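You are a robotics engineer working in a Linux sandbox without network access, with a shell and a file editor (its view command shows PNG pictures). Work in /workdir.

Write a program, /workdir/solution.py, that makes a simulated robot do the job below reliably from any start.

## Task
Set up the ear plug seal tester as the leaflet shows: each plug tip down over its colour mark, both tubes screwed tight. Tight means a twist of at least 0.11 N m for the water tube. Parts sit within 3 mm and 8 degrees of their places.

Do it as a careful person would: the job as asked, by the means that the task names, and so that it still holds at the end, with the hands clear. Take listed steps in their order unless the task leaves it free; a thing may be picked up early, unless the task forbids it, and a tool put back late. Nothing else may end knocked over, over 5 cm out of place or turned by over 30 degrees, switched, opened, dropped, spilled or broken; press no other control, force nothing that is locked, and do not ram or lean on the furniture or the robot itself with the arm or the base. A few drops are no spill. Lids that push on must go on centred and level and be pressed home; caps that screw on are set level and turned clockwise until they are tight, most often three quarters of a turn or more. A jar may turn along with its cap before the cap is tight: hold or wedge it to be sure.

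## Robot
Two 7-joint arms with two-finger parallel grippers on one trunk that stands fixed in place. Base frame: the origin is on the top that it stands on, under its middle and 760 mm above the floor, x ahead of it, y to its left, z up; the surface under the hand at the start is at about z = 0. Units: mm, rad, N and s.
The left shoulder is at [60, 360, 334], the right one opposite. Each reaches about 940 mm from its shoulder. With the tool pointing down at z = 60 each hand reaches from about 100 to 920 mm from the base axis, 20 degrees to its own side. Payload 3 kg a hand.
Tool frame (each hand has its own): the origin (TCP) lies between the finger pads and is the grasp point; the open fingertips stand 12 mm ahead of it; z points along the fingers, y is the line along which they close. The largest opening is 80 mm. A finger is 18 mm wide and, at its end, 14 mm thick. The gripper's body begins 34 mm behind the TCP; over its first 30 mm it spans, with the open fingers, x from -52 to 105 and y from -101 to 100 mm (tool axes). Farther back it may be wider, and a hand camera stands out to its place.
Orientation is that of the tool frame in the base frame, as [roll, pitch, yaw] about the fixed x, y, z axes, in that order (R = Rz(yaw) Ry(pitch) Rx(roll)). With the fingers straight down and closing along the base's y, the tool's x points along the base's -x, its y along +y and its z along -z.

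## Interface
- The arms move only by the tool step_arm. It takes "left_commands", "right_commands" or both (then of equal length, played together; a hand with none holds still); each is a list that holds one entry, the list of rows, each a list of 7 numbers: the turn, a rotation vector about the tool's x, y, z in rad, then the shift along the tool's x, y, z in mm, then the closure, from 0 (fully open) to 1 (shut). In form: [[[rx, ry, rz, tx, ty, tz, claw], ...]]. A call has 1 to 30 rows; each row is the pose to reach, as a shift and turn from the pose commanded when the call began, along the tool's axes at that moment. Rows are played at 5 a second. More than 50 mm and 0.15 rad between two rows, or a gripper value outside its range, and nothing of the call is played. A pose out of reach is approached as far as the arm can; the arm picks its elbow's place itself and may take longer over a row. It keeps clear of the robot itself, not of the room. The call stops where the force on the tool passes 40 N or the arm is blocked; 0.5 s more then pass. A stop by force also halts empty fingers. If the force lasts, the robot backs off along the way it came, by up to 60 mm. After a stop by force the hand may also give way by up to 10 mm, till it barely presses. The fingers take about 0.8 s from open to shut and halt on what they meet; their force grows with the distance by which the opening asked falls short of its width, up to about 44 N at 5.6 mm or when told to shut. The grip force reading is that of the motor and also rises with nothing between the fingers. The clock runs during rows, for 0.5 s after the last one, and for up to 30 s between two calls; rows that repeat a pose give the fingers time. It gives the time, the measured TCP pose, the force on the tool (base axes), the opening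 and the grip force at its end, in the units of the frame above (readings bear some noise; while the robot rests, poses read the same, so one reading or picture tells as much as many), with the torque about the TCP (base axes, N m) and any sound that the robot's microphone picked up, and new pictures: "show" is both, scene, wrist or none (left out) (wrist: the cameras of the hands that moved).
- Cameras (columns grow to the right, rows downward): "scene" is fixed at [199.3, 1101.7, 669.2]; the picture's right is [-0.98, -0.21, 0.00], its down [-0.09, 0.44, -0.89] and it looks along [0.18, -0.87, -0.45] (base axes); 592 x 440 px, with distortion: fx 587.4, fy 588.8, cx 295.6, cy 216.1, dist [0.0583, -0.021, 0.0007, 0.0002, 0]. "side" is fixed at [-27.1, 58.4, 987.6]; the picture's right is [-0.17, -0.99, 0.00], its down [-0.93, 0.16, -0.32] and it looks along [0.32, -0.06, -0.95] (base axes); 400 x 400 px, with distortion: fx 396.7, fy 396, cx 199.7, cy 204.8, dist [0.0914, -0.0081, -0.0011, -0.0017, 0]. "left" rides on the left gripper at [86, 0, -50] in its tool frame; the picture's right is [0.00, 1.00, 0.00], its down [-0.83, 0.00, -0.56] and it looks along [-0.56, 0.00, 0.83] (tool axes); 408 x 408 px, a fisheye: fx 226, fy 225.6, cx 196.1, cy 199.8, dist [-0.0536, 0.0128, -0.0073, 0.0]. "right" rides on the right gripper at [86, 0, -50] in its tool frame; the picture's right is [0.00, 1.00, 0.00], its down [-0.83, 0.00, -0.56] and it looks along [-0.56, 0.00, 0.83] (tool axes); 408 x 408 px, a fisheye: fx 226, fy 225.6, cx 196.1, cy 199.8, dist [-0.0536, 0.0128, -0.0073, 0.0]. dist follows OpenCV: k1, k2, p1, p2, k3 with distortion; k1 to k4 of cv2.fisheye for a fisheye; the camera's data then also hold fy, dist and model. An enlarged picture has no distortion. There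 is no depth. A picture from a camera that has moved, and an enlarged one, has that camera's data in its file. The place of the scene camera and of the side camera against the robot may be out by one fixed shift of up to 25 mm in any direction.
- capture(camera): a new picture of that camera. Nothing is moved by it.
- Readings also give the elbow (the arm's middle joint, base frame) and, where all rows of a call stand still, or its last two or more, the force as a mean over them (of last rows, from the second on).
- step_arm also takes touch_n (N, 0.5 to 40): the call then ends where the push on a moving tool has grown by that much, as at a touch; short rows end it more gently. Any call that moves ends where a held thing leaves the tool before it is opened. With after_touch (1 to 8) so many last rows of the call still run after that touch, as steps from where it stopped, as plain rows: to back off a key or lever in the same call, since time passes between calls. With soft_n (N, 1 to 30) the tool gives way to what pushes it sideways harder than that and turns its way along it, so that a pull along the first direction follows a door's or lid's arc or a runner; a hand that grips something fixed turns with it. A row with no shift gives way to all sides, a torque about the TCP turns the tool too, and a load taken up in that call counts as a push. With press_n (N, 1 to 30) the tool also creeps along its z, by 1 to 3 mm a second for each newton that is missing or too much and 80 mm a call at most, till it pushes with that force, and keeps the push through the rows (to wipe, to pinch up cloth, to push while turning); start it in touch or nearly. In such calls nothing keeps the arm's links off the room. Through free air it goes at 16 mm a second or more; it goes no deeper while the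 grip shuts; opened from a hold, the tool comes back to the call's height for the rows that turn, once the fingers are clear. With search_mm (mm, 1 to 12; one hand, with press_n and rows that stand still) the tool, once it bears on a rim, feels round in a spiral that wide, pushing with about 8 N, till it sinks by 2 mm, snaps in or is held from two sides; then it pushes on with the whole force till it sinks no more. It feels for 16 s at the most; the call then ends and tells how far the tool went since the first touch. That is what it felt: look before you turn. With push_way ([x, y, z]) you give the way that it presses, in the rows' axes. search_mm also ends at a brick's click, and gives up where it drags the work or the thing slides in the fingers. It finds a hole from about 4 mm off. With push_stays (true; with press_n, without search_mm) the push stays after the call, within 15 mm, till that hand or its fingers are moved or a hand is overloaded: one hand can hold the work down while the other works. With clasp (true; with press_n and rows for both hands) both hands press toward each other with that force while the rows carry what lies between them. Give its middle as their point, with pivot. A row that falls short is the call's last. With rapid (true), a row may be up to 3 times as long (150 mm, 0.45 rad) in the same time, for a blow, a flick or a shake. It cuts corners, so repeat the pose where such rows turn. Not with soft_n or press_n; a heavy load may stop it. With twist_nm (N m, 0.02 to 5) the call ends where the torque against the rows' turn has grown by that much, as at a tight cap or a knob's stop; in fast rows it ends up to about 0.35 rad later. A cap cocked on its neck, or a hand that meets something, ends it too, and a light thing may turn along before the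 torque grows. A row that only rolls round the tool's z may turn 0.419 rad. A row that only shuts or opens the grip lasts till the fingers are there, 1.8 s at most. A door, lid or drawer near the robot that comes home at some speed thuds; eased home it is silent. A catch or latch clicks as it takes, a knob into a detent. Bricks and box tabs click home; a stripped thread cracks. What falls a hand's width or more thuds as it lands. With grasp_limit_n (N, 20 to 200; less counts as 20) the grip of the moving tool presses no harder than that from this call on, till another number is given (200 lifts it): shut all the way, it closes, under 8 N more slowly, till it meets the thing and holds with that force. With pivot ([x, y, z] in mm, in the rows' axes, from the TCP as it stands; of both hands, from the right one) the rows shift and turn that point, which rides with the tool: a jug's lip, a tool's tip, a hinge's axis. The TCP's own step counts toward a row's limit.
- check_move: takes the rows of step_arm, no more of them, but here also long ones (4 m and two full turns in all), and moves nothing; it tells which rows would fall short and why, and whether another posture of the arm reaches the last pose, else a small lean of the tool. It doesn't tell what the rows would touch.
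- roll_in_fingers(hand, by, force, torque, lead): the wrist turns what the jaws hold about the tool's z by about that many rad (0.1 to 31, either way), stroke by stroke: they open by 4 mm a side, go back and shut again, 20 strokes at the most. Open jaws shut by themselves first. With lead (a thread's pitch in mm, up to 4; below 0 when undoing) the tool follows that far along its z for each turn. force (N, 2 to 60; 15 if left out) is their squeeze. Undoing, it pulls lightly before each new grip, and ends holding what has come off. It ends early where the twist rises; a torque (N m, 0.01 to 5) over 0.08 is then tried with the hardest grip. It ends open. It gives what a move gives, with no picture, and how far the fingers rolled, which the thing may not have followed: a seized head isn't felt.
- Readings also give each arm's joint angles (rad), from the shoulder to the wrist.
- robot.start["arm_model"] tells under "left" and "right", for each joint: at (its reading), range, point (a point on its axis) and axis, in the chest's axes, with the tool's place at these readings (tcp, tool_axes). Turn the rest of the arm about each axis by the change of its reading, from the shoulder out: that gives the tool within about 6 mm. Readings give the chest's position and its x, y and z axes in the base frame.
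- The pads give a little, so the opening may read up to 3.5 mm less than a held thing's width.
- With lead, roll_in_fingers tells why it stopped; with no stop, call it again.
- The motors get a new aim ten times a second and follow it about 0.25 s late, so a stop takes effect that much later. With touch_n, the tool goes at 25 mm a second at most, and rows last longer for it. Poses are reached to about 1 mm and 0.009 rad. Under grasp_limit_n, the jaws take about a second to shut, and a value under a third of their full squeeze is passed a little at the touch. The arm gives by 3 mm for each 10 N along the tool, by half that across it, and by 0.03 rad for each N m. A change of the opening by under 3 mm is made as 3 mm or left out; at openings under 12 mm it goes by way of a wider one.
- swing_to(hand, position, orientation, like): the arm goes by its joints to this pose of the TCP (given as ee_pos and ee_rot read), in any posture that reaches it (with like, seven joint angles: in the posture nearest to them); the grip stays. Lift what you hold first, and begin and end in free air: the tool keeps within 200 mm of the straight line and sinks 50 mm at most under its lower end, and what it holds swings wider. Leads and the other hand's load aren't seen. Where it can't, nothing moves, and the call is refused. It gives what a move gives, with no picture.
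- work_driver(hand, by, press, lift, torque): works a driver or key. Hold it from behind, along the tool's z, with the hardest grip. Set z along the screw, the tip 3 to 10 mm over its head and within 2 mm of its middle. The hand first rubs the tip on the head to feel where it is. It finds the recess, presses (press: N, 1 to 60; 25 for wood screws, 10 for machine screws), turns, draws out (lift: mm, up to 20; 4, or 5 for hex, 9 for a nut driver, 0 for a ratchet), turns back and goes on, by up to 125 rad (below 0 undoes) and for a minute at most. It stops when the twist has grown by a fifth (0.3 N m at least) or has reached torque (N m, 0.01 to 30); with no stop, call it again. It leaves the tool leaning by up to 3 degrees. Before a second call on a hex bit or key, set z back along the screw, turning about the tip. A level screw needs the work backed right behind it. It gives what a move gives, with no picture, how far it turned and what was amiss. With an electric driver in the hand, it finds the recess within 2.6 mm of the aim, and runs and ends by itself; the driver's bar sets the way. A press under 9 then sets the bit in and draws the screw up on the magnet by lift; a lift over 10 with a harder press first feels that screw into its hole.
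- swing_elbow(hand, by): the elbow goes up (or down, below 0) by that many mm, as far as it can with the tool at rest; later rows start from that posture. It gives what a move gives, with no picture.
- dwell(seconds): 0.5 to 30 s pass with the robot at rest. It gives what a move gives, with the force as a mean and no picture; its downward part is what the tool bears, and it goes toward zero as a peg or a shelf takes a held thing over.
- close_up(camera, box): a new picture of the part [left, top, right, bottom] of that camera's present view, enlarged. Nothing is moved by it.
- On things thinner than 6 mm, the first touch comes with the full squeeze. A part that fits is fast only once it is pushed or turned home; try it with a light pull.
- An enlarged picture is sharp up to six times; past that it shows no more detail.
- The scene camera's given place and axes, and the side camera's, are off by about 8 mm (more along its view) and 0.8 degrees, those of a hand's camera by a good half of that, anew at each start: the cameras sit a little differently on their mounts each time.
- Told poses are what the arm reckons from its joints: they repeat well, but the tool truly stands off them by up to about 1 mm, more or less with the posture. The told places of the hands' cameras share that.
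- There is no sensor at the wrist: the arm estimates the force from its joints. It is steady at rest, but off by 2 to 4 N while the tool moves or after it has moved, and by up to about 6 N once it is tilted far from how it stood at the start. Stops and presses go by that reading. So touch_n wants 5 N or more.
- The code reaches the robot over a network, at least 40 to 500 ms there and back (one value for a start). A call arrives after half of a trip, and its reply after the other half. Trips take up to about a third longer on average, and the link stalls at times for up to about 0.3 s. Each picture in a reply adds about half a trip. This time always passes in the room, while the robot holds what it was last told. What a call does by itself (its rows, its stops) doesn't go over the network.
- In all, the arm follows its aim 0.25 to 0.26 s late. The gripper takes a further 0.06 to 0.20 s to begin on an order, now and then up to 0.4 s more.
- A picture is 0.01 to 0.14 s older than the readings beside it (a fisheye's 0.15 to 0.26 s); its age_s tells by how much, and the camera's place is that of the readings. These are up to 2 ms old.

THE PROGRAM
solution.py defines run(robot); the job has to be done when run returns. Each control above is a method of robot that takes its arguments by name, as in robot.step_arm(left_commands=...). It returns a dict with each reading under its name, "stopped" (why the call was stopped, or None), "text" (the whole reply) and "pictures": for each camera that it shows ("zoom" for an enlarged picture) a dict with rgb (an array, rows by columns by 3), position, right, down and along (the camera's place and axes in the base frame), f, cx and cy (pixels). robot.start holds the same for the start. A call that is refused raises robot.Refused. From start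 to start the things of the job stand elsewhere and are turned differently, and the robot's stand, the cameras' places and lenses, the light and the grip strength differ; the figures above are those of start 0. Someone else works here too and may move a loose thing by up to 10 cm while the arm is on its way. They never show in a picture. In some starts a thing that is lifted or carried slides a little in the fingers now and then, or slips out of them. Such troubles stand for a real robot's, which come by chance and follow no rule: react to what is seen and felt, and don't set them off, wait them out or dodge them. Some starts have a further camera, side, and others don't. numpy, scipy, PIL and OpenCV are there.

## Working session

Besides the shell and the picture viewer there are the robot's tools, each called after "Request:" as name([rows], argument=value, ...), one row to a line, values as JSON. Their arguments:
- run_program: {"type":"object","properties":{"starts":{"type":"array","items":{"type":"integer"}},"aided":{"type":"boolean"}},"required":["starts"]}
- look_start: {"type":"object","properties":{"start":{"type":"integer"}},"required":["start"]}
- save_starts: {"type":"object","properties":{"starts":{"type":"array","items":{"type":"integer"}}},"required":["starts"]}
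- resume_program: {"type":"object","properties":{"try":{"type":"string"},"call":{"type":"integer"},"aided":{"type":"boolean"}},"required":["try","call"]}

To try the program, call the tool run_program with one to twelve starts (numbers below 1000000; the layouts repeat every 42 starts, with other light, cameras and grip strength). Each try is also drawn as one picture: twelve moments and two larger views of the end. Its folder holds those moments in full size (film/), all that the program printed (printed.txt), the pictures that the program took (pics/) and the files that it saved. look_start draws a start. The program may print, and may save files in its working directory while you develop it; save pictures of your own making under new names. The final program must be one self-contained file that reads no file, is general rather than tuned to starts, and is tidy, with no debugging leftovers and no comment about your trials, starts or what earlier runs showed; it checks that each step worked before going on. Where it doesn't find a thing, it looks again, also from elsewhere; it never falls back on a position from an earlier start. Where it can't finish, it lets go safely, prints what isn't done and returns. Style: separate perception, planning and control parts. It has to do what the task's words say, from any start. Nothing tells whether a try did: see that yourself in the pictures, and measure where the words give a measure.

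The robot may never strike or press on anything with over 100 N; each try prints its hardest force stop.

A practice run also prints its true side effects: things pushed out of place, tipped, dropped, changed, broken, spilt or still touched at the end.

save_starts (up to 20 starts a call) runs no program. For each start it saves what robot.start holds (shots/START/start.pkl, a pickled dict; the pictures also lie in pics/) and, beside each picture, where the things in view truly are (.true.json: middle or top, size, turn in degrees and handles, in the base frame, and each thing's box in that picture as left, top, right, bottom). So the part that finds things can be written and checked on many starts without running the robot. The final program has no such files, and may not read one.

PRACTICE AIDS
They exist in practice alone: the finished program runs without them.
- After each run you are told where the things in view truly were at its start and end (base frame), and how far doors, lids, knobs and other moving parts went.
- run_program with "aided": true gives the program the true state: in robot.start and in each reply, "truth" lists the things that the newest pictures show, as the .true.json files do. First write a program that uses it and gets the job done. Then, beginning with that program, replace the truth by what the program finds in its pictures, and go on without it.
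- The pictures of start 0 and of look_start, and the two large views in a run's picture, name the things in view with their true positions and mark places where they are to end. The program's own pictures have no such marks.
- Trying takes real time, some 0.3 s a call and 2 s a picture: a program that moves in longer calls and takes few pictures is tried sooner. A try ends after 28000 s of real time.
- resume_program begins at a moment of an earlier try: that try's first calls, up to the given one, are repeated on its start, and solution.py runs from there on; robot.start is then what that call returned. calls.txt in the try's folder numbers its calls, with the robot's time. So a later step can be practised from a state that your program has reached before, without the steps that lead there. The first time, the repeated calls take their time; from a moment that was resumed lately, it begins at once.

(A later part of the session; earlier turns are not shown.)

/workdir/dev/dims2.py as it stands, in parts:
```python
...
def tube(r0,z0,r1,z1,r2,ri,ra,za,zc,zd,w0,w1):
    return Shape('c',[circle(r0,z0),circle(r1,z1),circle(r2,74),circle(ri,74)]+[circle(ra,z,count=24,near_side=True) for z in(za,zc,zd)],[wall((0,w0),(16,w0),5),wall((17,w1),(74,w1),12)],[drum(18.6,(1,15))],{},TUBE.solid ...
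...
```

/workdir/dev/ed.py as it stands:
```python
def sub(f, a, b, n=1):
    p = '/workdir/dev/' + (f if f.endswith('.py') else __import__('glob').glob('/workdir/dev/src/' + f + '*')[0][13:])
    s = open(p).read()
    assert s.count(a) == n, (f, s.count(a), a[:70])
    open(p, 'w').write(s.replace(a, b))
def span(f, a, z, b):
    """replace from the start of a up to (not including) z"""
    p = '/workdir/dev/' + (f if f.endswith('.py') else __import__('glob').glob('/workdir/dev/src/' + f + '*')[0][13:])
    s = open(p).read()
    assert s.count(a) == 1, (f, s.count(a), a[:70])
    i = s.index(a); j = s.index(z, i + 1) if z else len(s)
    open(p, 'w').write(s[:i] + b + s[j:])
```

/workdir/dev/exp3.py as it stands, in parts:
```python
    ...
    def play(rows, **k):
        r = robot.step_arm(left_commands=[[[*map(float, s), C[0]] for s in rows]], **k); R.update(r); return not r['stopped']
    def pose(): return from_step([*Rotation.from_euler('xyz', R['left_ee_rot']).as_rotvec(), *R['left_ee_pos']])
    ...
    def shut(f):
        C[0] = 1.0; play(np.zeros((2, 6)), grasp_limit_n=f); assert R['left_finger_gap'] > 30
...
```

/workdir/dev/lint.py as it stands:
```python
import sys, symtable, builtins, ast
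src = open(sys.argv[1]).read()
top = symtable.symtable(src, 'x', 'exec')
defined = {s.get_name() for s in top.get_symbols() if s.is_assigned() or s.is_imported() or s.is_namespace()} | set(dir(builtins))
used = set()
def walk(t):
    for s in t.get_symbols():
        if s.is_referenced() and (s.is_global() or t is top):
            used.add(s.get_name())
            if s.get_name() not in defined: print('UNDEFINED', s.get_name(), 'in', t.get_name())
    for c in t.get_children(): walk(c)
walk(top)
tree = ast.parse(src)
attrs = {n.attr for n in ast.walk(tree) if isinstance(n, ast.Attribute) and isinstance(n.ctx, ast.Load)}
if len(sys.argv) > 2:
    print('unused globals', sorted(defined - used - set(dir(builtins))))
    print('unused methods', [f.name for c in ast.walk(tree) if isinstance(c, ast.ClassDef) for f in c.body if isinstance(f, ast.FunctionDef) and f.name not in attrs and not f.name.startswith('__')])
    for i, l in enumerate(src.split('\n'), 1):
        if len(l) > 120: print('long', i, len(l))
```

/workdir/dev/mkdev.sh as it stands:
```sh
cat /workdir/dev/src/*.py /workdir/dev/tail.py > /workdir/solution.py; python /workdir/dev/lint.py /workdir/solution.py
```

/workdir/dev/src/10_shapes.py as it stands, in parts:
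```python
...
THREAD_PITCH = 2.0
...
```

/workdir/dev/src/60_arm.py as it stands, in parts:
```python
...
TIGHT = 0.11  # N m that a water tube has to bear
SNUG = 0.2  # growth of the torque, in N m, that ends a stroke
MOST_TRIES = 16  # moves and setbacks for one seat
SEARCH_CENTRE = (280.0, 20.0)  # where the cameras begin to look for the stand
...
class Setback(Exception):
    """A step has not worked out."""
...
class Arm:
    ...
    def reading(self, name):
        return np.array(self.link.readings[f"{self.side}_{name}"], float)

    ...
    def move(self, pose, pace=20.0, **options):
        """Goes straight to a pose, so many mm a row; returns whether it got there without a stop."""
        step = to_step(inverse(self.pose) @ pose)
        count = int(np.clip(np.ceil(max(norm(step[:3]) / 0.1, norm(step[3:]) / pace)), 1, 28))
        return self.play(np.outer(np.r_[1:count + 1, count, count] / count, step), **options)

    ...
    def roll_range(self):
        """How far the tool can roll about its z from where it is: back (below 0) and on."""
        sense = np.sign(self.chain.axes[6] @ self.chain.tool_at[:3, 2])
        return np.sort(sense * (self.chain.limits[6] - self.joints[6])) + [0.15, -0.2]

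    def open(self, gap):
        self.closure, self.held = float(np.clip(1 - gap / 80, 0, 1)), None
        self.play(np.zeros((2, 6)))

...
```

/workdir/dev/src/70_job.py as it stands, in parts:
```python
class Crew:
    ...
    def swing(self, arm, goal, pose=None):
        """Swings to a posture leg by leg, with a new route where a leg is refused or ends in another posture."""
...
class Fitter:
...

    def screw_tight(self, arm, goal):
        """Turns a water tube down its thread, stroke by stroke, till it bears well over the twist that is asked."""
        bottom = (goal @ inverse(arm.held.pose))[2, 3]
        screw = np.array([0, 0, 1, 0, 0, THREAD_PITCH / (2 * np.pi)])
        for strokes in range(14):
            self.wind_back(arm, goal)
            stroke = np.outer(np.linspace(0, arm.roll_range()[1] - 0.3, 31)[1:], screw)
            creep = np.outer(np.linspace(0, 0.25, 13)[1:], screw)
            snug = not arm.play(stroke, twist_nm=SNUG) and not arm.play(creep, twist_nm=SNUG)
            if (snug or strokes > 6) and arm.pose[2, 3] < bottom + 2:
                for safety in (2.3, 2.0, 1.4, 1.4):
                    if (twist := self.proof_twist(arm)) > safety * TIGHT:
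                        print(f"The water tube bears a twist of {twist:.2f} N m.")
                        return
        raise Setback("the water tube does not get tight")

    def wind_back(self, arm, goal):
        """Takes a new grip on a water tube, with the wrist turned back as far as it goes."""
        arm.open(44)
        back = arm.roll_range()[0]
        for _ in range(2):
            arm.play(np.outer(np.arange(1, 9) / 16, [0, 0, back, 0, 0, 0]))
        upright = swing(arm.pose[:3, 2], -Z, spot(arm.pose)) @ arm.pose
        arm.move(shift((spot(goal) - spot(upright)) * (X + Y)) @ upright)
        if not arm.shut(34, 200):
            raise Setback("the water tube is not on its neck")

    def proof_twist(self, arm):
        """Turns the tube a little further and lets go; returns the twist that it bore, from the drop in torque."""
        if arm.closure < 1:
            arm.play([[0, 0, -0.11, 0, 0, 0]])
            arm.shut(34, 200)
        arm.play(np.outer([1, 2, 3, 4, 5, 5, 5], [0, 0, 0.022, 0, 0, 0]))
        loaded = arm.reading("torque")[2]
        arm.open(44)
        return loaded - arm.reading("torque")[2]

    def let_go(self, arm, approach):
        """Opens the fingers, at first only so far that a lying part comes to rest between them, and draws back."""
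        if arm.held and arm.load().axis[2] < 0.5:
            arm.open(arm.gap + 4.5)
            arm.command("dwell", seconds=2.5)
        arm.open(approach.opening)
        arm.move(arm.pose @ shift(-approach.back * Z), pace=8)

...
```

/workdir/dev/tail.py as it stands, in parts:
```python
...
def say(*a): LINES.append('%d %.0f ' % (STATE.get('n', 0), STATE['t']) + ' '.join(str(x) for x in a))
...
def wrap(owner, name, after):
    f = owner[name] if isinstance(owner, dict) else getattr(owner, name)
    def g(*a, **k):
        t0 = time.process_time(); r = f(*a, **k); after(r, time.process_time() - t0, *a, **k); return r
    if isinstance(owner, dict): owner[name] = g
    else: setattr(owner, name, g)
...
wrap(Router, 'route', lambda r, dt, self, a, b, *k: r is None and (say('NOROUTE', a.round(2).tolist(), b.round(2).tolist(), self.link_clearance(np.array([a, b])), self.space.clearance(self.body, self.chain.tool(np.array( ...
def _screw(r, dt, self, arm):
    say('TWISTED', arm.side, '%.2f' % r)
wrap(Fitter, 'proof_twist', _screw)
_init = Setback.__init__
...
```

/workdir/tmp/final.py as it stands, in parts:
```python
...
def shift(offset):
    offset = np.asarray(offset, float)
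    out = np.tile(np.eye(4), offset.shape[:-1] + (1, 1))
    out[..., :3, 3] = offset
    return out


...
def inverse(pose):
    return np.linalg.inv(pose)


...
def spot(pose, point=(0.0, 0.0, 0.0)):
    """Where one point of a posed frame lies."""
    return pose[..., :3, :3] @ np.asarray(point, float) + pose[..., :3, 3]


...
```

```bash
cd /workdir/dev && export OMP_NUM_THREADS=1 && python - <<'E'
from ed import *
span('70', '    def screw_tight(', '    def let_go(', '''    def screw_tight(self, arm, goal):
        """Turns a water tube down its thread, stroke by stroke, till it is proved tight.

        The grip is light, so that the fingers slip before the whole tester turns; it grows if a proof fails.
        """
        bottom, grip = (goal @ inverse(arm.held.pose))[2, 3], 20
        screw = np.array([0, 0, 1, 0, 0, THREAD_PITCH / (2 * np.pi)])
        for strokes in range(14):
            self.wind_back(arm, goal)
            self.grip_tube(arm, grip)
            stroke = np.linspace(0, arm.roll_range()[1] - PROOF_STEPS * PROOF_TURN, 31)[1:]
            snug = not arm.play(np.outer(stroke, screw), twist_nm=SNUG)
            if (snug or strokes > 4) and arm.pose[2, 3] < bottom + 2:
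                if self.prove_tight(arm, grip):
                    return
                grip += 4
        raise Setback("the water tube does not get tight")

    def wind_back(self, arm, goal):
        """Opens the fingers, turns the wrist back as far as it goes, and centres the hand on the water tube."""
        arm.open(44)
        back = arm.roll_range()[0]
        for _ in range(2):
            arm.play(np.outer(np.arange(1, 9) / 16, [0, 0, back, 0, 0, 0]))
        upright = swing(arm.pose[:3, 2], -Z, spot(arm.pose)) @ arm.pose
        arm.move(shift((spot(goal) - spot(upright)) * (X + Y)) @ upright)

    def grip_tube(self, arm, grip):
        if arm.closure < 1 and not arm.shut(34, grip):
            raise Setback("the water tube is not on its neck")

    def prove_tight(self, arm, grip):
        """Turns the tube on in small steps; returns whether it bore well over the twist asked twice in a row."""
        twists = [0.0]
        for _ in range(PROOF_STEPS):
            twists.append(self.measure_twist(arm, grip))
            if min(twists[-2:]) > 1.6 * TIGHT:
                print(f"The water tube bore twists of {twists[-2]:.2f} and {twists[-1]:.2f} N m.")
                return True
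        return False

    def measure_twist(self, arm, grip):
        """Turns the tube a little further and lets go; returns the twist that it bore, from the drop in torque."""
        self.grip_tube(arm, grip)
        arm.play(np.outer([0.25, 0.5, 0.75, 1, 1, 1], [0, 0, PROOF_TURN, 0, 0, 0]))
        loaded = arm.reading("torque")[2]
        arm.open(44)
        return loaded - arm.reading("torque")[2]

''')
sub('60', '''MOST_TRIES = 16''', '''PROOF_STEPS, PROOF_TURN = 8, 0.08  # the most steps of one proof of tightness, and the turn of each
MOST_TRIES = 16''')
sub('tail.py', '''def _screw(r, dt, self, arm):
    say('TWISTED', arm.side, '%.2f' % r)
wrap(Fitter, 'proof_twist', _screw)''', '''def _screw(r, dt, self, arm, grip):
    say('TWISTED', grip, '%.2f' % r)
wrap(Fitter, 'measure_twist', _screw)''')
E
sh mkdev.sh; python - <<'E'
import random
random.seed(77)
used=set()
L=list(range(42)); random.shuffle(L)
for k in range(0,42,12): print([random.randrange(200,23800)*42+l for l in (L+L)[k:k+12]])
E
```

```text
[461011, 129167, 139052, 802354, 643170, 117579, 748780, 154974, 382643, 620488, 871385, 768139]
[175573, 492044, 737429, 86008, 564509, 810056, 841851, 739156, 349450, 310027, 796567, 658391]
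[562512, 198791, 537339, 26024, 56731, 80270, 690759, 878808, 62673, 501182, 604074, 170664]
[360745, 702069, 782979, 955638, 681218, 85402, 903859, 657317, 960698, 909202, 139422, 211281]
```

Request:
run_program(starts=[616399,854618,565940,140,75575,134,44112,388869,254806,853947], aided=true)

```text
start 616399: the program ran to its end; ended at 956 s after 572 calls; force stops 0; side effects: none; picture: runs/029_start616399/film.png
truly, at the start (base frame, mm): tester deck middle [321.0, 278.0, 19.0], turned 96.0 degrees; drip cup middle [218.0, 218.0, 29.0], turned -99.0 degrees; model ear canal middle [430.0, 2.0, 24.0], turned 47.0 degrees; test ear plug middle [360.0, -300.0, 24.0], turned 6.0 degrees; drip cup middle [280.0, 144.0, 29.0], turned -176.0 degrees; model ear canal middle [436.0, -285.0, 24.0], turned 164.0 degrees; test ear plug middle [313.0, -325.0, 24.0], turned -154.0 degrees; water tube middle [530.0, -102.0, 18.0], turned -83.0 degrees; water tube middle [134.0, -136.0, 18.0], turned -79.0 degrees; tester leaflet middle [560.0, 135.0, 133.0], turned -90.0 degrees; usb plug middle [540.0, -426.0, 47.0], turned -154.0 degrees; laptop power plug middle [463.0, -468.0, 78.0], turned -154.0 degrees; right mouse button middle [448.0, -404.0, 25.0], slid to -0.0 (shut 0.0, open 1.0); computer mouse middle [474.0, -401.0, 17.0], turned -141.0 degrees; mouse wheel middle [455.0, -416.0, 24.0], turned to -0.0 degrees (shut 0.0, open 360.0); left mouse button middle [466.0, -426.0, 25.0], slid to -0.0 (shut 0.0, open 1.0)
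truly, at the end (base frame, mm): tester deck middle [297.0, 0.0, 77.0], turned 89.0 degrees; drip cup middle [297.0, 35.0, 38.0], turned 36.0 degrees; model ear canal middle [297.0, -34.0, 82.0], turned 139.0 degrees; test ear plug middle [298.0, 34.0, 95.0], turned 37.0 degrees; drip cup middle [297.0, -33.0, 38.0], turned 78.0 degrees; model ear canal middle [297.0, 34.0, 82.0], turned -108.0 degrees; test ear plug middle [297.0, -34.0, 95.0], turned -94.0 degrees; water tube middle [297.0, -34.0, 114.0], turned 104.0 degrees; water tube middle [297.0, 34.0, 114.0], turned -165.0 degrees; camera swivel arm middle [306.0, -585.0, 383.0], turned to -0.0 degrees (shut -90.0, open 90.0); camera head middle [303.0, -595.0, 386.0], turned to -0.0 degrees (shut -45.0, open 45.0); pocket camera middle [300.0, -601.0, 334.0], turned -112.0 degrees; mobile phone middle [253.0, -654.0, 324.0], turned -112.0 degrees; table tripod middle [301.0, -577.0, 182.0], turned -90.0 degrees
truly, parts that move: right mouse button slides from 0 (shut) to 1 (open) mm: -0 at the start, -0 to -0 on the way, -0 at the end; mouse wheel turns from 0 (shut) to 360 (open) degrees: -0 at the start, -0 to -0 on the way, -0 at the end; left mouse button slides from 0 (shut) to 1 (open) mm: -0 at the start, -0 to -0 on the way, -0 at the end; slash key slides from 0 (shut) to 1 (open) mm: -0 at the start, -0 to -0 on the way, -0 at the end; ear plug case lid turns from 0 (shut) to 170 (open) degrees: 26 at the start, 26 to 26 on the way, 26 at the end; right key slides from 0 (shut) to 1 (open) mm: -0 at the start, -0 to -0 on the way, -0 at the end; laptop power button slides from 0 (shut) to 1 (open) mm: -0 at the start, -0 to -0 on the way, -0 at the end; camera swivel arm turns from -90 (shut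) to 90 (open) degrees: -0 at the start, -0 to -0 on the way, -0 at the end
The water tube bore twists of 0.43 and 0.35 N m.
The water tube bore twists of 0.22 and 0.43 N m.
The tester is set up.
t 956 wall 1350 pics 119

start 854618: the program ran to its end; ended at 1243 s after 845 calls; force stops 0; side effects: none; picture: runs/029_start854618/film.png
truly, at the start (base frame, mm): tester deck middle [255.0, 331.0, 22.0], turned 162.0 degrees; drip cup middle [167.0, -4.0, 29.0], turned -175.0 degrees; model ear canal middle [340.0, -163.0, 24.0], turned 16.0 degrees; test ear plug middle [309.0, -255.0, 24.0], turned -70.0 degrees; drip cup middle [300.0, 235.0, 29.0], turned -45.0 degrees; model ear canal middle [131.0, -89.0, 11.0], turned 107.0 degrees; test ear plug middle [242.0, -226.0, 24.0], turned 88.0 degrees; water tube middle [451.0, -140.0, 37.0], turned -4.0 degrees; water tube middle [77.0, -245.0, 18.0], turned 82.0 degrees; sheet of notes middle [680.0, -398.0, 0.0], its own corners [[507.0, -365.0, 0.0], [691.0, -574.0, 0.0], [853.0, -431.0, 0.0], [668.0, -222.0, 1.0]], 100% lying open; ballpoint pen middle [640.0, -381.0, 5.0], turned 3.0 degrees; pen button middle [579.0, -385.0, 5.0], slid to -0.0 (shut 0.0, open 5.0); folded shot list middle [757.0, -464.0, 1.0], its own corners [[846.0, -457.0, 1.0], [846.0, -457.0, 1.0], [731.0, -550.0, 1.0], [731.0, -550.0, 1.0]], 53% lying open; usb plug middle [490.0, -426.0, 47.0], turned -154.0 degrees; right key middle [502.0, -481.0, 58.0], slid to -0.0 (shut 0.0, open 1.0); down key middle [510.0, -498.0, 58.0], slid to -0.0 (shut 0.0, open 1.0)
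truly, at the end (base frame, mm): tester deck middle [247.0, 0.0, 77.0], turned -90.0 degrees; drip cup middle [247.0, 33.0, 38.0], turned -130.0 degrees; model ear canal middle [248.0, 33.0, 82.0], turned 18.0 degrees; test ear plug middle [248.0, 33.0, 95.0], turned -36.0 degrees; drip cup middle [247.0, -34.0, 38.0], turned -60.0 degrees; model ear canal middle [247.0, -35.0, 82.0], turned 101.0 degrees; test ear plug middle [247.0, -35.0, 95.0], turned 44.0 degrees; water tube middle [247.0, 34.0, 114.0], turned 27.0 degrees; water tube middle [77.0, -245.0, 18.0], turned 82.0 degrees; camera swivel arm middle [256.0, -585.0, 383.0], turned to -0.0 degrees (shut -90.0, open 90.0); camera head middle [253.0, -595.0, 386.0], turned to -0.0 degrees (shut -45.0, open 45.0); pocket camera middle [250.0, -601.0, 334.0], turned -112.0 degrees; small camera plug middle [277.0, -612.0, 299.0], turned -112.0 degrees; mobile phone middle [203.0, -654.0, 324.0], turned -112.0 degrees; table tripod middle [251.0, -577.0, 182.0], turned -90.0 degrees
truly, parts that move: pen button slides from 0 (shut) to 5 (open) mm: -0 at the start, -0 to -0 on the way, -0 at the end; right key slides from 0 (shut) to 1 (open) mm: -0 at the start, -0 to -0 on the way, -0 at the end; down key slides from 0 (shut) to 1 (open) mm: -0 at the start, -0 to -0 on the way, -0 at the end; ear plug case lid turns from 0 (shut) to 170 (open) degrees: 26 at the start, 26 to 26 on the way, 26 at the end; right mouse button slides from 0 (shut) to 1 (open) mm: -0 at the start, -0 to -0 on the way, -0 at the end; left mouse button slides from 0 (shut) to 1 (open) mm: -0 at the start, -0 to -0 on the way, -0 at the end; mouse wheel turns from 0 (shut) to 360 (open) degrees: -0 at the start, -0 to -0 on the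 way, -0 at the end; camera swivel arm turns from -90 (shut) to 90 (open) degrees: -0 at the start, -0 to -0 on the way, -0 at the end
The water tube bore twists of 0.19 and 0.20 N m.
Setback: the arm fell short.
Setback: no water tube was found within reach.
Setback: no water tube was found within reach.
Setback: no water tube was found within reach.
Setback: no water tube was found within reach.
Setback: no water tube was found within reach.
Setback: no water tube was found within reach.
Setback: no water tube was found within reach.
Setback: no water tube was found within reach.
Setback: no water tube was found within reach.
Setback: no water tube was found within reach.
Setback: no water tube was found within reach.
Setback: no water tube was found within reach.
Setback: no water tube was found within reach.
Setback: no water tube was found within reach.
Setback: no water tube was found within reach.
Not fitted: water tube.
t 1243 wall 1981 pics 325

start 565940: the program ran to its end; ended at 969 s after 553 calls; force stops 0; side effects: none; picture: runs/029_start565940/film.png
truly, at the start (base frame, mm): tester deck middle [355.0, 230.0, 24.0], turned -126.0 degrees; drip cup middle [213.0, 289.0, 29.0], turned -66.0 degrees; model ear canal middle [375.0, 19.0, 24.0], turned -16.0 degrees; test ear plug middle [440.0, -260.0, 24.0], turned 125.0 degrees; drip cup middle [230.0, 154.0, 29.0], turned 168.0 degrees; model ear canal middle [321.0, -346.0, 24.0], turned -96.0 degrees; test ear plug middle [199.0, 58.0, 15.0], turned -66.0 degrees; water tube middle [371.0, -221.0, 46.0], turned 125.0 degrees; water tube middle [249.0, -318.0, 46.0], turned -73.0 degrees; tester leaflet middle [560.0, 135.0, 133.0], turned -90.0 degrees; ear plug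 case lid middle [653.0, -137.0, 28.0], turned to 26.0 degrees (shut 0.0, open 170.0); ear plug case middle [656.0, -136.0, 8.0], turned -73.0 degrees; three-flange ear plug middle [709.0, -181.0, 6.0], turned 68.0 degrees; three-flange ear plug middle [687.0, -71.0, 6.0], turned -67.0 degrees; usb plug middle [540.0, -426.0, 47.0], turned -154.0 degrees; ballpoint pen middle [690.0, -381.0, 5.0], turned 3.0 degrees
truly, at the end (base frame, mm): tester deck middle [297.0, 0.0, 77.0], turned -91.0 degrees; drip cup middle [297.0, -34.0, 38.0], turned -126.0 degrees; model ear canal middle [297.0, -34.0, 82.0], turned -64.0 degrees; test ear plug middle [298.0, 35.0, 95.0], turned 125.0 degrees; drip cup middle [297.0, 34.0, 38.0], turned 33.0 degrees; model ear canal middle [298.0, 35.0, 82.0], turned -80.0 degrees; test ear plug middle [297.0, -33.0, 95.0], turned -108.0 degrees; water tube middle [297.0, 34.0, 114.0], turned 108.0 degrees; water tube middle [296.0, -34.0, 114.0], turned -44.0 degrees; camera swivel arm middle [306.0, -585.0, 383.0], turned to -0.0 degrees (shut -90.0, open 90.0); camera head middle [303.0, -595.0, 386.0], turned to -0.0 degrees (shut -45.0, open 45.0); pocket camera middle [300.0, -601.0, 334.0], turned -112.0 degrees; mobile phone middle [253.0, -654.0, 324.0], turned -112.0 degrees; table tripod middle [301.0, -577.0, 182.0], turned -90.0 degrees
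truly, parts that move: ear plug case lid turns from 0 (shut) to 170 (open) degrees: 26 at the start, 26 to 26 on the way, 26 at the end; camera swivel arm turns from -90 (shut) to 90 (open) degrees: -0 at the start, -0 to -0 on the way, -0 at the end; camera head turns from -45 (shut) to 45 (open) degrees: -0 at the start, -0 to -0 on the way, -0 at the end; right mouse button slides from 0 (shut) to 1 (open) mm: -0 at the start, -0 to -0 on the way, -0 at the end; mouse wheel turns from 0 (shut) to 360 (open) degrees: -0 at the start, -0 to -0 on the way, -0 at the end; left mouse button slides from 0 (shut) to 1 (open) mm: -0 at the start, -0 to -0 on the way, -0 at the end; laptop power button slides from 0 (shut) to 1 (open) mm: -0 at the start, -0 to -0 on the way, -0 at the end; right key slides from 0 (shut) to 1 (open) mm: -0 at the start, -0 to -0 on the way, -0 at the end
The water tube bore twists of 0.42 and 0.32 N m.
The water tube bore twists of 0.49 and 0.59 N m.
The tester is set up.
t 969 wall 1422 pics 116

start 140: the program ran to its end; ended at 986 s after 581 calls; force stops 0; side effects: none; picture: runs/029_start140/film.png
truly, at the start (base frame, mm): tester deck middle [381.0, 230.0, 27.0], turned -90.0 degrees; drip cup middle [227.0, 276.0, 29.0], turned -113.0 degrees; model ear canal middle [422.0, -72.0, 24.0], turned -162.0 degrees; test ear plug middle [327.0, -344.0, 24.0], turned 117.0 degrees; drip cup middle [242.0, 340.0, 29.0], turned -94.0 degrees; model ear canal middle [281.0, -311.0, 24.0], turned -140.0 degrees; test ear plug middle [184.0, -290.0, 6.0], turned -106.0 degrees; water tube middle [395.0, 28.0, 46.0], turned -133.0 degrees; water tube middle [526.0, -247.0, 18.0], turned 91.0 degrees; tester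 leaflet middle [560.0, 135.0, 133.0], turned -90.0 degrees; ear plug case lid middle [653.0, -137.0, 28.0], turned to 26.0 degrees (shut 0.0, open 170.0); ear plug case middle [655.0, -136.0, 8.0], turned -73.0 degrees; usb plug middle [540.0, -426.0, 47.0], turned -154.0 degrees; three-flange ear plug middle [709.0, -181.0, 6.0], turned 68.0 degrees; right mouse button middle [448.0, -404.0, 25.0], slid to -0.0 (shut 0.0, open 1.0); computer mouse middle [474.0, -401.0, 17.0], turned -141.0 degrees
truly, at the end (base frame, mm): tester deck middle [297.0, 0.0, 77.0], turned -91.0 degrees; drip cup middle [297.0, 34.0, 38.0], turned 67.0 degrees; model ear canal middle [297.0, 34.0, 82.0], turned -27.0 degrees; test ear plug middle [298.0, 34.0, 95.0], turned 147.0 degrees; drip cup middle [297.0, -34.0, 38.0], turned 162.0 degrees; model ear canal middle [297.0, -34.0, 82.0], turned -110.0 degrees; test ear plug middle [297.0, -34.0, 95.0], turned -121.0 degrees; water tube middle [297.0, 34.0, 114.0], turned 166.0 degrees; water tube middle [297.0, -34.0, 114.0], turned -91.0 degrees; camera swivel arm middle [306.0, -585.0, 383.0], turned to -0.0 degrees (shut -90.0, open 90.0); camera head middle [303.0, -596.0, 386.0], turned to -0.0 degrees (shut -45.0, open 45.0); pocket camera middle [300.0, -601.0, 334.0], turned -112.0 degrees; mobile phone middle [253.0, -655.0, 324.0], turned -112.0 degrees; table tripod middle [301.0, -578.0, 182.0], turned -90.0 degrees
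truly, parts that move: ear plug case lid turns from 0 (shut) to 170 (open) degrees: 26 at the start, 26 to 26 on the way, 26 at the end; right mouse button slides from 0 (shut) to 1 (open) mm: -0 at the start, -0 to -0 on the way, -0 at the end; mouse wheel turns from 0 (shut) to 360 (open) degrees: -0 at the start, -0 to -0 on the way, -0 at the end; left mouse button slides from 0 (shut) to 1 (open) mm: -0 at the start, -0 to -0 on the way, -0 at the end; laptop power button slides from 0 (shut) to 1 (open) mm: -0 at the start, -0 to -0 on the way, -0 at the end; right key slides from 0 (shut) to 1 (open) mm: -0 at the start, -0 to -0 on the way, -0 at the end; camera swivel arm turns from -90 (shut) to 90 (open) degrees: -0 at the start, -0 to -0 on the way, -0 at the end; camera head turns from -45 (shut) to 45 (open) degrees: -0 at the start, -0 to -0 on the way, -0 at the end
The water tube bore twists of 0.31 and 0.30 N m.
The water tube bore twists of 0.43 and 0.31 N m.
The tester is set up.
t 986 wall 1441 pics 128

start 75575: the program ran to its end; ended at 879 s after 481 calls; force stops 0; side effects: none; picture: runs/029_start75575/film.png
truly, at the start (base frame, mm): tester deck middle [331.0, 344.0, 19.0], turned 0.0 degrees; drip cup middle [221.0, 182.0, 29.0], turned -167.0 degrees; model ear canal middle [428.0, -33.0, 24.0], turned -101.0 degrees; test ear plug middle [219.0, -282.0, 24.0], turned -19.0 degrees; drip cup middle [213.0, 41.0, 29.0], turned 91.0 degrees; model ear canal middle [191.0, -77.0, 15.0], turned -67.0 degrees; test ear plug middle [211.0, -18.0, 24.0], turned -158.0 degrees; water tube middle [335.0, -134.0, 46.0], turned 27.0 degrees; water tube middle [436.0, -308.0, 46.0], turned -7.0 degrees; tester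 leaflet middle [560.0, 135.0, 133.0], turned -90.0 degrees; ear plug case lid middle [653.0, -137.0, 28.0], turned to 26.0 degrees (shut 0.0, open 170.0); ear plug case middle [655.0, -136.0, 8.0], turned -73.0 degrees; usb plug middle [540.0, -426.0, 47.0], turned -154.0 degrees; laptop power plug middle [463.0, -468.0, 78.0], turned -154.0 degrees; right mouse button middle [448.0, -404.0, 25.0], slid to -0.0 (shut 0.0, open 1.0); computer mouse middle [474.0, -401.0, 17.0], turned -141.0 degrees
truly, at the end (base frame, mm): tester deck middle [297.0, 0.0, 77.0], turned 89.0 degrees; drip cup middle [297.0, -34.0, 38.0], turned 163.0 degrees; model ear canal middle [297.0, 34.0, 82.0], turned -131.0 degrees; test ear plug middle [297.0, 34.0, 95.0], turned -6.0 degrees; drip cup middle [297.0, 34.0, 38.0], turned 75.0 degrees; model ear canal middle [296.0, -34.0, 82.0], turned -24.0 degrees; test ear plug middle [296.0, -34.0, 95.0], turned 154.0 degrees; water tube middle [297.0, -34.0, 114.0], turned -32.0 degrees; water tube middle [297.0, 34.0, 114.0], turned 37.0 degrees; camera swivel arm middle [306.0, -585.0, 383.0], turned to -0.0 degrees (shut -90.0, open 90.0); camera head middle [303.0, -596.0, 386.0], turned to -0.0 degrees (shut -45.0, open 45.0); pocket camera middle [300.0, -601.0, 334.0], turned -112.0 degrees; mobile phone middle [253.0, -655.0, 324.0], turned -112.0 degrees; table tripod middle [301.0, -578.0, 182.0], turned -90.0 degrees
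truly, parts that move: ear plug case lid turns from 0 (shut) to 170 (open) degrees: 26 at the start, 26 to 26 on the way, 26 at the end; right mouse button slides from 0 (shut) to 1 (open) mm: -0 at the start, -0 to -0 on the way, -0 at the end; left mouse button slides from 0 (shut) to 1 (open) mm: -0 at the start, -0 to -0 on the way, -0 at the end; slash key slides from 0 (shut) to 1 (open) mm: -0 at the start, -0 to -0 on the way, -0 at the end; right key slides from 0 (shut) to 1 (open) mm: -0 at the start, -0 to -0 on the way, -0 at the end; mouse wheel turns from 0 (shut) to 360 (open) degrees: -0 at the start, -0 to -0 on the way, -0 at the end; camera swivel arm turns from -90 (shut) to 90 (open) degrees: -0 at the start, -0 to -0 on the way, -0 at the end; camera head turns from -45 (shut) to 45 (open) degrees: -0 at the start, -0 to -0 on the way, -0 at the end
The water tube bore twists of 0.49 and 0.45 N m.
The water tube bore twists of 0.19 and 0.18 N m.
The tester is set up.
t 879 wall 1317 pics 109

start 134: the program ran to its end; ended at 739 s after 481 calls; force stops 0; side effects: none; picture: runs/029_start134/film.png
truly, at the start (base frame, mm): tester deck middle [361.0, 247.0, 26.0], turned -95.0 degrees; drip cup middle [223.0, 362.0, 25.0], turned 11.0 degrees; model ear canal middle [473.0, -116.0, 11.0], turned -90.0 degrees; test ear plug middle [209.0, -297.0, 24.0], turned 144.0 degrees; drip cup middle [188.0, 26.0, 24.0], turned 11.0 degrees; model ear canal middle [209.0, -184.0, 24.0], turned 110.0 degrees; test ear plug middle [191.0, -128.0, 15.0], turned 117.0 degrees; water tube middle [396.0, 19.0, 46.0], turned -45.0 degrees; water tube middle [262.0, -332.0, 46.0], turned -117.0 degrees; laptop power plug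 middle [463.0, -468.0, 78.0], turned -154.0 degrees; usb plug middle [540.0, -426.0, 47.0], turned -154.0 degrees; slash key middle [502.0, -505.0, 78.0], slid to -0.0 (shut 0.0, open 1.0); enter key middle [521.0, -502.0, 71.0], slid to -0.0 (shut 0.0, open 1.0); camera cable middle [414.0, -531.0, 132.0]; laptop power button middle [470.0, -524.0, 91.0], slid to -0.0 (shut 0.0, open 1.0); right key middle [552.0, -481.0, 58.0], slid to -0.0 (shut 0.0, open 1.0)
truly, at the end (base frame, mm): tester deck middle [297.0, 0.0, 77.0], turned -90.0 degrees; drip cup middle [297.0, -34.0, 38.0], turned 116.0 degrees; model ear canal middle [297.0, -34.0, 82.0], turned 8.0 degrees; test ear plug middle [298.0, 34.0, 95.0], turned 155.0 degrees; drip cup middle [297.0, 34.0, 38.0], turned 85.0 degrees; model ear canal middle [298.0, 34.0, 82.0], turned 49.0 degrees; test ear plug middle [297.0, -35.0, 95.0], turned -169.0 degrees; water tube middle [297.0, -34.0, 114.0], turned -13.0 degrees; water tube middle [297.0, 34.0, 114.0], turned -117.0 degrees; camera swivel arm middle [306.0, -585.0, 383.0], turned to -0.0 degrees (shut -90.0, open 90.0); camera head middle [303.0, -595.0, 386.0], turned to -0.0 degrees (shut -45.0, open 45.0); pocket camera middle [300.0, -601.0, 334.0], turned -112.0 degrees; mobile phone middle [253.0, -654.0, 324.0], turned -112.0 degrees; table tripod middle [301.0, -577.0, 182.0], turned -90.0 degrees
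truly, parts that move: slash key slides from 0 (shut) to 1 (open) mm: -0 at the start, -0 to -0 on the way, -0 at the end; enter key slides from 0 (shut) to 1 (open) mm: -0 at the start, -0 to -0 on the way, -0 at the end; laptop power button slides from 0 (shut) to 1 (open) mm: -0 at the start, -0 to -0 on the way, -0 at the end; right key slides from 0 (shut) to 1 (open) mm: -0 at the start, -0 to -0 on the way, -0 at the end; laptop lid turns from 0 (shut) to 135 (open) degrees: 113.5 at the start, 113.5 to 113.5 on the way, 113.5 at the end; delete key slides from 0 (shut) to 1 (open) mm: -0 at the start, -0 to -0 on the way, -0 at the end; ear plug case lid turns from 0 (shut) to 170 (open) degrees: 26 at the start, 26 to 26 on the way, 26 at the end; right mouse button slides from 0 (shut) to 1 (open) mm: -0 at the start, -0 to -0 on the way, -0 at the end
The water tube bore twists of 0.35 and 0.41 N m.
The water tube bore twists of 0.18 and 0.20 N m.
The tester is set up.
t 739 wall 1102 pics 116

start 44112: the program ran to its end; ended at 998 s after 506 calls; force stops 0; side effects: none; picture: runs/029_start44112/film.png
truly, at the start (base frame, mm): tester deck middle [376.0, 324.0, 23.0], turned 73.0 degrees; drip cup middle [279.0, 203.0, 29.0], turned -165.0 degrees; model ear canal middle [460.0, -173.0, 15.0], turned 42.0 degrees; test ear plug middle [233.0, -164.0, 24.0], turned 66.0 degrees; drip cup middle [290.0, 132.0, 29.0], turned 102.0 degrees; model ear canal middle [385.0, -362.0, 15.0], turned 116.0 degrees; test ear plug middle [297.0, -292.0, 24.0], turned -7.0 degrees; water tube middle [394.0, -156.0, 46.0], turned -132.0 degrees; water tube middle [375.0, -253.0, 46.0], turned -147.0 degrees; tester leaflet middle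 [560.0, 135.0, 133.0], turned -90.0 degrees; usb plug middle [540.0, -426.0, 47.0], turned -154.0 degrees; laptop power plug middle [463.0, -468.0, 78.0], turned -154.0 degrees; right mouse button middle [448.0, -404.0, 25.0], slid to -0.0 (shut 0.0, open 1.0); computer mouse middle [474.0, -401.0, 17.0], turned -141.0 degrees; mouse wheel middle [455.0, -416.0, 24.0], turned to -0.0 degrees (shut 0.0, open 360.0); left mouse button middle [466.0, -426.0, 25.0], slid to -0.0 (shut 0.0, open 1.0)
truly, at the end (base frame, mm): tester deck middle [297.0, 0.0, 77.0], turned -91.0 degrees; drip cup middle [297.0, -34.0, 38.0], turned -60.0 degrees; model ear canal middle [298.0, 33.0, 82.0], turned 134.0 degrees; test ear plug middle [297.0, 33.0, 95.0], turned 69.0 degrees; drip cup middle [297.0, 34.0, 38.0], turned -17.0 degrees; model ear canal middle [297.0, -34.0, 82.0], turned -141.0 degrees; test ear plug middle [297.0, -35.0, 95.0], turned 4.0 degrees; water tube middle [298.0, 34.0, 114.0], turned -133.0 degrees; water tube middle [297.0, -34.0, 114.0], turned -163.0 degrees; camera swivel arm middle [306.0, -585.0, 383.0], turned to -0.0 degrees (shut -90.0, open 90.0); camera head middle [303.0, -596.0, 386.0], turned to -0.0 degrees (shut -45.0, open 45.0); pocket camera middle [300.0, -601.0, 334.0], turned -112.0 degrees; mobile phone middle [253.0, -655.0, 324.0], turned -112.0 degrees; table tripod middle [301.0, -578.0, 182.0], turned -90.0 degrees
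truly, parts that move: right mouse button slides from 0 (shut) to 1 (open) mm: -0 at the start, -0 to -0 on the way, -0 at the end; mouse wheel turns from 0 (shut) to 360 (open) degrees: -0 at the start, -0 to -0 on the way, -0 at the end; left mouse button slides from 0 (shut) to 1 (open) mm: -0 at the start, -0 to -0 on the way, -0 at the end; right key slides from 0 (shut) to 1 (open) mm: -0 at the start, -0 to -0 on the way, -0 at the end; slash key slides from 0 (shut) to 1 (open) mm: -0 at the start, -0 to -0 on the way, -0 at the end; ear plug case lid turns from 0 (shut) to 170 (open) degrees: 26 at the start, 26 to 26 on the way, 26 at the end; laptop power button slides from 0 (shut) to 1 (open) mm: -0 at the start, -0 to -0 on the way, -0 at the end; camera swivel arm turns from -90 (shut) to 90 (open) degrees: -0 at the start, -0 to -0 on the way, -0 at the end
The water tube bore twists of 0.19 and 0.20 N m.
The water tube bore twists of 0.50 and 0.80 N m.
The tester is set up.
t 998 wall 1365 pics 106

start 388869: the program ran to its end; ended at 1048 s after 672 calls; force stops 0; side effects: none; picture: runs/029_start388869/film.png
truly, at the start (base frame, mm): tester deck middle [389.0, 329.0, 22.0], turned -99.0 degrees; drip cup middle [304.0, 315.0, 29.0], turned -68.0 degrees; model ear canal middle [381.0, 101.0, 24.0], turned 38.0 degrees; test ear plug middle [270.0, -365.0, 6.0], turned -172.0 degrees; drip cup middle [163.0, 194.0, 18.0], turned -85.0 degrees; model ear canal middle [247.0, -126.0, 24.0], turned -32.0 degrees; test ear plug middle [350.0, -299.0, 24.0], turned 127.0 degrees; water tube middle [408.0, -4.0, 46.0], turned -153.0 degrees; water tube middle [137.0, -212.0, 18.0], turned -101.0 degrees; tester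 leaflet middle [561.0, 134.0, 133.0], turned -91.0 degrees; ear plug case lid middle [653.0, -137.0, 28.0], turned to 26.0 degrees (shut 0.0, open 170.0); three-flange ear plug middle [709.0, -181.0, 6.0], turned 68.0 degrees; ear plug case middle [656.0, -136.0, 8.0], turned -73.0 degrees; three-flange ear plug middle [687.0, -71.0, 6.0], turned -67.0 degrees; ballpoint pen middle [690.0, -381.0, 5.0], turned 3.0 degrees; usb plug middle [540.0, -426.0, 47.0], turned -154.0 degrees
truly, at the end (base frame, mm): tester deck middle [297.0, 0.0, 77.0], turned -90.0 degrees; drip cup middle [297.0, 34.0, 38.0], turned 142.0 degrees; model ear canal middle [297.0, -34.0, 82.0], turned -54.0 degrees; test ear plug middle [298.0, 34.0, 95.0], turned 146.0 degrees; drip cup middle [297.0, -35.0, 38.0], turned 47.0 degrees; model ear canal middle [298.0, 34.0, 82.0], turned -18.0 degrees; test ear plug middle [297.0, -34.0, 95.0], turned -159.0 degrees; water tube middle [297.0, 34.0, 114.0], turned 163.0 degrees; water tube middle [297.0, -34.0, 114.0], turned -100.0 degrees; camera swivel arm middle [306.0, -585.0, 383.0], turned to -0.0 degrees (shut -90.0, open 90.0); camera head middle [303.0, -595.0, 386.0], turned to -0.0 degrees (shut -45.0, open 45.0); pocket camera middle [300.0, -601.0, 334.0], turned -112.0 degrees; mobile phone middle [253.0, -654.0, 324.0], turned -112.0 degrees; table tripod middle [301.0, -577.0, 182.0], turned -90.0 degrees
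truly, parts that move: ear plug case lid turns from 0 (shut) to 170 (open) degrees: 26 at the start, 26 to 26 on the way, 26 at the end; right mouse button slides from 0 (shut) to 1 (open) mm: -0 at the start, -0 to -0 on the way, -0 at the end; mouse wheel turns from 0 (shut) to 360 (open) degrees: -0 at the start, -0 to -0 on the way, -0 at the end; left mouse button slides from 0 (shut) to 1 (open) mm: -0 at the start, -0 to -0 on the way, -0 at the end; laptop power button slides from 0 (shut) to 1 (open) mm: -0 at the start, -0 to -0 on the way, -0 at the end; camera swivel arm turns from -90 (shut) to 90 (open) degrees: -0 at the start, -0 to -0 on the way, -0 at the end; camera head turns from -45 (shut) to 45 (open) degrees: -0 at the start, -0 to -0 on the way, -0 at the end
Setback: the drip cup is no longer where it was.
The water tube bore twists of 0.40 and 0.41 N m.
The water tube bore twists of 0.37 and 0.47 N m.
The tester is set up.
t 1048 wall 1514 pics 170

start 254806: the program ran to its end; ended at 1627 s after 2001 calls; force stops 0; side effects: none; picture: runs/029_start254806/film.png
truly, at the start (base frame, mm): tester deck middle [315.0, 295.0, 27.0], turned 89.0 degrees; drip cup middle [246.0, 354.0, 29.0], turned -2.0 degrees; model ear canal middle [379.0, 54.0, 24.0], turned -71.0 degrees; test ear plug middle [225.0, -119.0, 24.0], turned -25.0 degrees; drip cup middle [160.0, 74.0, 29.0], turned 90.0 degrees; model ear canal middle [262.0, -311.0, 15.0], turned 38.0 degrees; test ear plug middle [222.0, -213.0, 24.0], turned -162.0 degrees; water tube middle [308.0, -101.0, 46.0], turned 155.0 degrees; water tube middle [303.0, -241.0, 46.0], turned 117.0 degrees; tester leaflet middle [510.0, 185.0, 133.0], turned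 -90.0 degrees; usb plug middle [490.0, -376.0, 47.0], turned -154.0 degrees; laptop power plug middle [413.0, -418.0, 78.0], turned -154.0 degrees; ear plug case lid middle [603.0, -87.0, 28.0], turned to 26.0 degrees (shut 0.0, open 170.0); right mouse button middle [398.0, -354.0, 25.0], slid to -0.0 (shut 0.0, open 1.0); computer mouse middle [424.0, -351.0, 17.0], turned -141.0 degrees; mouse wheel middle [405.0, -366.0, 24.0], turned to -0.0 degrees (shut 0.0, open 360.0)
truly, at the end (base frame, mm): tester deck middle [247.0, 51.0, 77.0], turned 90.0 degrees; drip cup middle [247.0, 16.0, 38.0], turned -166.0 degrees; model ear canal middle [247.0, 85.0, 82.0], turned -5.0 degrees; test ear plug middle [247.0, 85.0, 95.0], turned -32.0 degrees; drip cup middle [247.0, 84.0, 38.0], turned 135.0 degrees; model ear canal middle [247.0, 17.0, 82.0], turned 67.0 degrees; test ear plug middle [222.0, -213.0, 24.0], turned -162.0 degrees; water tube middle [308.0, -101.0, 46.0], turned 155.0 degrees; water tube middle [303.0, -241.0, 46.0], turned 117.0 degrees; camera swivel arm middle [256.0, -535.0, 383.0], turned to -0.0 degrees (shut -90.0, open 90.0); camera head middle [253.0, -546.0, 386.0], turned to -0.0 degrees (shut -45.0, open 45.0); pocket camera middle [250.0, -551.0, 334.0], turned -112.0 degrees; mobile phone middle [203.0, -605.0, 324.0], turned -112.0 degrees; table tripod middle [251.0, -528.0, 182.0], turned -90.0 degrees
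truly, parts that move: ear plug case lid turns from 0 (shut) to 170 (open) degrees: 26 at the start, 26 to 26 on the way, 26 at the end; right mouse button slides from 0 (shut) to 1 (open) mm: -0 at the start, -0 to -0 on the way, -0 at the end; mouse wheel turns from 0 (shut) to 360 (open) degrees: -0 at the start, -0 to -0 on the way, -0 at the end; slash key slides from 0 (shut) to 1 (open) mm: -0 at the start, -0 to -0 on the way, -0 at the end; right key slides from 0 (shut) to 1 (open) mm: -0 at the start, -0 to -0 on the way, -0 at the end; left mouse button slides from 0 (shut) to 1 (open) mm: -0 at the start, -0 to -0 on the way, -0 at the end; laptop power button slides from 0 (shut) to 1 (open) mm: -0 at the start, -0 to -0 on the way, -0 at the end; delete key slides from 0 (shut) to 1 (open) mm: -0 at the start, -0 to -0 on the way, -0 at the end
Setback: the yellow plug does not sit right.
Setback: the yellow plug is no longer where it was.
Setback: no yellow plug was found within reach.
Setback: no yellow plug was found within reach.
Setback: the yellow plug is no longer where it was.
Setback: no yellow plug was found within reach.
Setback: no yellow plug was found within reach.
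Setback: the yellow plug is no longer where it was.
Setback: no yellow plug was found within reach.
Setback: the yellow plug is no longer where it was.
Setback: no yellow plug was found within reach.
Setback: the yellow plug is no longer where it was.
Setback: no yellow plug was found within reach.
Setback: no yellow plug was found within reach.
Setback: the yellow plug is no longer where it was.
Not fitted: yellow plug, black plug, water tube, water tube.
t 1627 wall 2611 pics 1283

start 853947: the program ran to its end; ended at 1052 s after 598 calls; force stops 0; side effects: none; picture: runs/029_start853947/film.png
truly, at the start (base frame, mm): tester deck middle [358.0, 248.0, 27.0], turned 100.0 degrees; drip cup middle [257.0, 254.0, 29.0], turned -151.0 degrees; model ear canal middle [404.0, -186.0, 24.0], turned 56.0 degrees; test ear plug middle [227.0, 32.0, 24.0], turned -164.0 degrees; drip cup middle [228.0, 139.0, 29.0], turned 158.0 degrees; model ear canal middle [176.0, -294.0, 11.0], turned 92.0 degrees; test ear plug middle [321.0, -303.0, 24.0], turned -84.0 degrees; water tube middle [387.0, 52.0, 46.0], turned 94.0 degrees; water tube middle [439.0, -287.0, 46.0], turned -175.0 degrees; tester leaflet middle [560.0, 135.0, 133.0], turned -90.0 degrees; camera cable middle [414.0, -531.0, 132.0]; laptop power plug middle [463.0, -468.0, 78.0], turned -154.0 degrees; laptop lid middle [503.0, -648.0, 206.0], turned to 113.5 degrees (shut 0.0, open 135.0); slash key middle [502.0, -505.0, 78.0], slid to -0.0 (shut 0.0, open 1.0); camera swivel arm middle [306.0, -585.0, 383.0], turned to -0.0 degrees (shut -90.0, open 90.0); laptop power button middle [470.0, -524.0, 91.0], slid to -0.0 (shut 0.0, open 1.0)
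truly, at the end (base frame, mm): tester deck middle [297.0, 0.0, 77.0], turned 89.0 degrees; drip cup middle [297.0, -34.0, 38.0], turned 89.0 degrees; model ear canal middle [297.0, 34.0, 82.0], turned -154.0 degrees; test ear plug middle [297.0, 34.0, 95.0], turned -163.0 degrees; drip cup middle [298.0, 34.0, 38.0], turned -37.0 degrees; model ear canal middle [297.0, -34.0, 82.0], turned 158.0 degrees; test ear plug middle [297.0, -34.0, 95.0], turned -6.0 degrees; water tube middle [297.0, -34.0, 114.0], turned 123.0 degrees; water tube middle [297.0, 34.0, 114.0], turned 154.0 degrees; camera swivel arm middle [306.0, -585.0, 383.0], turned to -0.0 degrees (shut -90.0, open 90.0); camera head middle [303.0, -596.0, 386.0], turned to -0.0 degrees (shut -45.0, open 45.0); pocket camera middle [300.0, -601.0, 334.0], turned -112.0 degrees; camera record button middle [317.0, -600.0, 316.0], slid to -0.0 (shut 0.0, open 1.0); camera power button middle [311.0, -613.0, 316.0], slid to -0.0 (shut 0.0, open 1.0); small camera plug middle [327.0, -612.0, 299.0], turned -112.0 degrees; mobile phone middle [253.0, -655.0, 324.0], turned -112.0 degrees
truly, parts that move: laptop lid turns from 0 (shut) to 135 (open) degrees: 113.5 at the start, 113.5 to 113.5 on the way, 113.5 at the end; slash key slides from 0 (shut) to 1 (open) mm: -0 at the start, -0 to -0 on the way, -0 at the end; camera swivel arm turns from -90 (shut) to 90 (open) degrees: -0 at the start, -0 to -0 on the way, -0 at the end; laptop power button slides from 0 (shut) to 1 (open) mm: -0 at the start, -0 to -0 on the way, -0 at the end; camera record button slides from 0 (shut) to 1 (open) mm: -0 at the start, -0 to -0 on the way, -0 at the end; camera head turns from -45 (shut) to 45 (open) degrees: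 -0 at the start, -0 to -0 on the way, -0 at the end; camera power button slides from 0 (shut) to 1 (open) mm: -0 at the start, -0 to -0 on the way, -0 at the end; right mouse button slides from 0 (shut) to 1 (open) mm: -0 at the start, -0 to -0 on the way, -0 at the end
The water tube bore twists of 0.22 and 0.42 N m.
The water tube bore twists of 0.18 and 0.34 N m.
The tester is set up.
t 1052 wall 1502 pics 118
```

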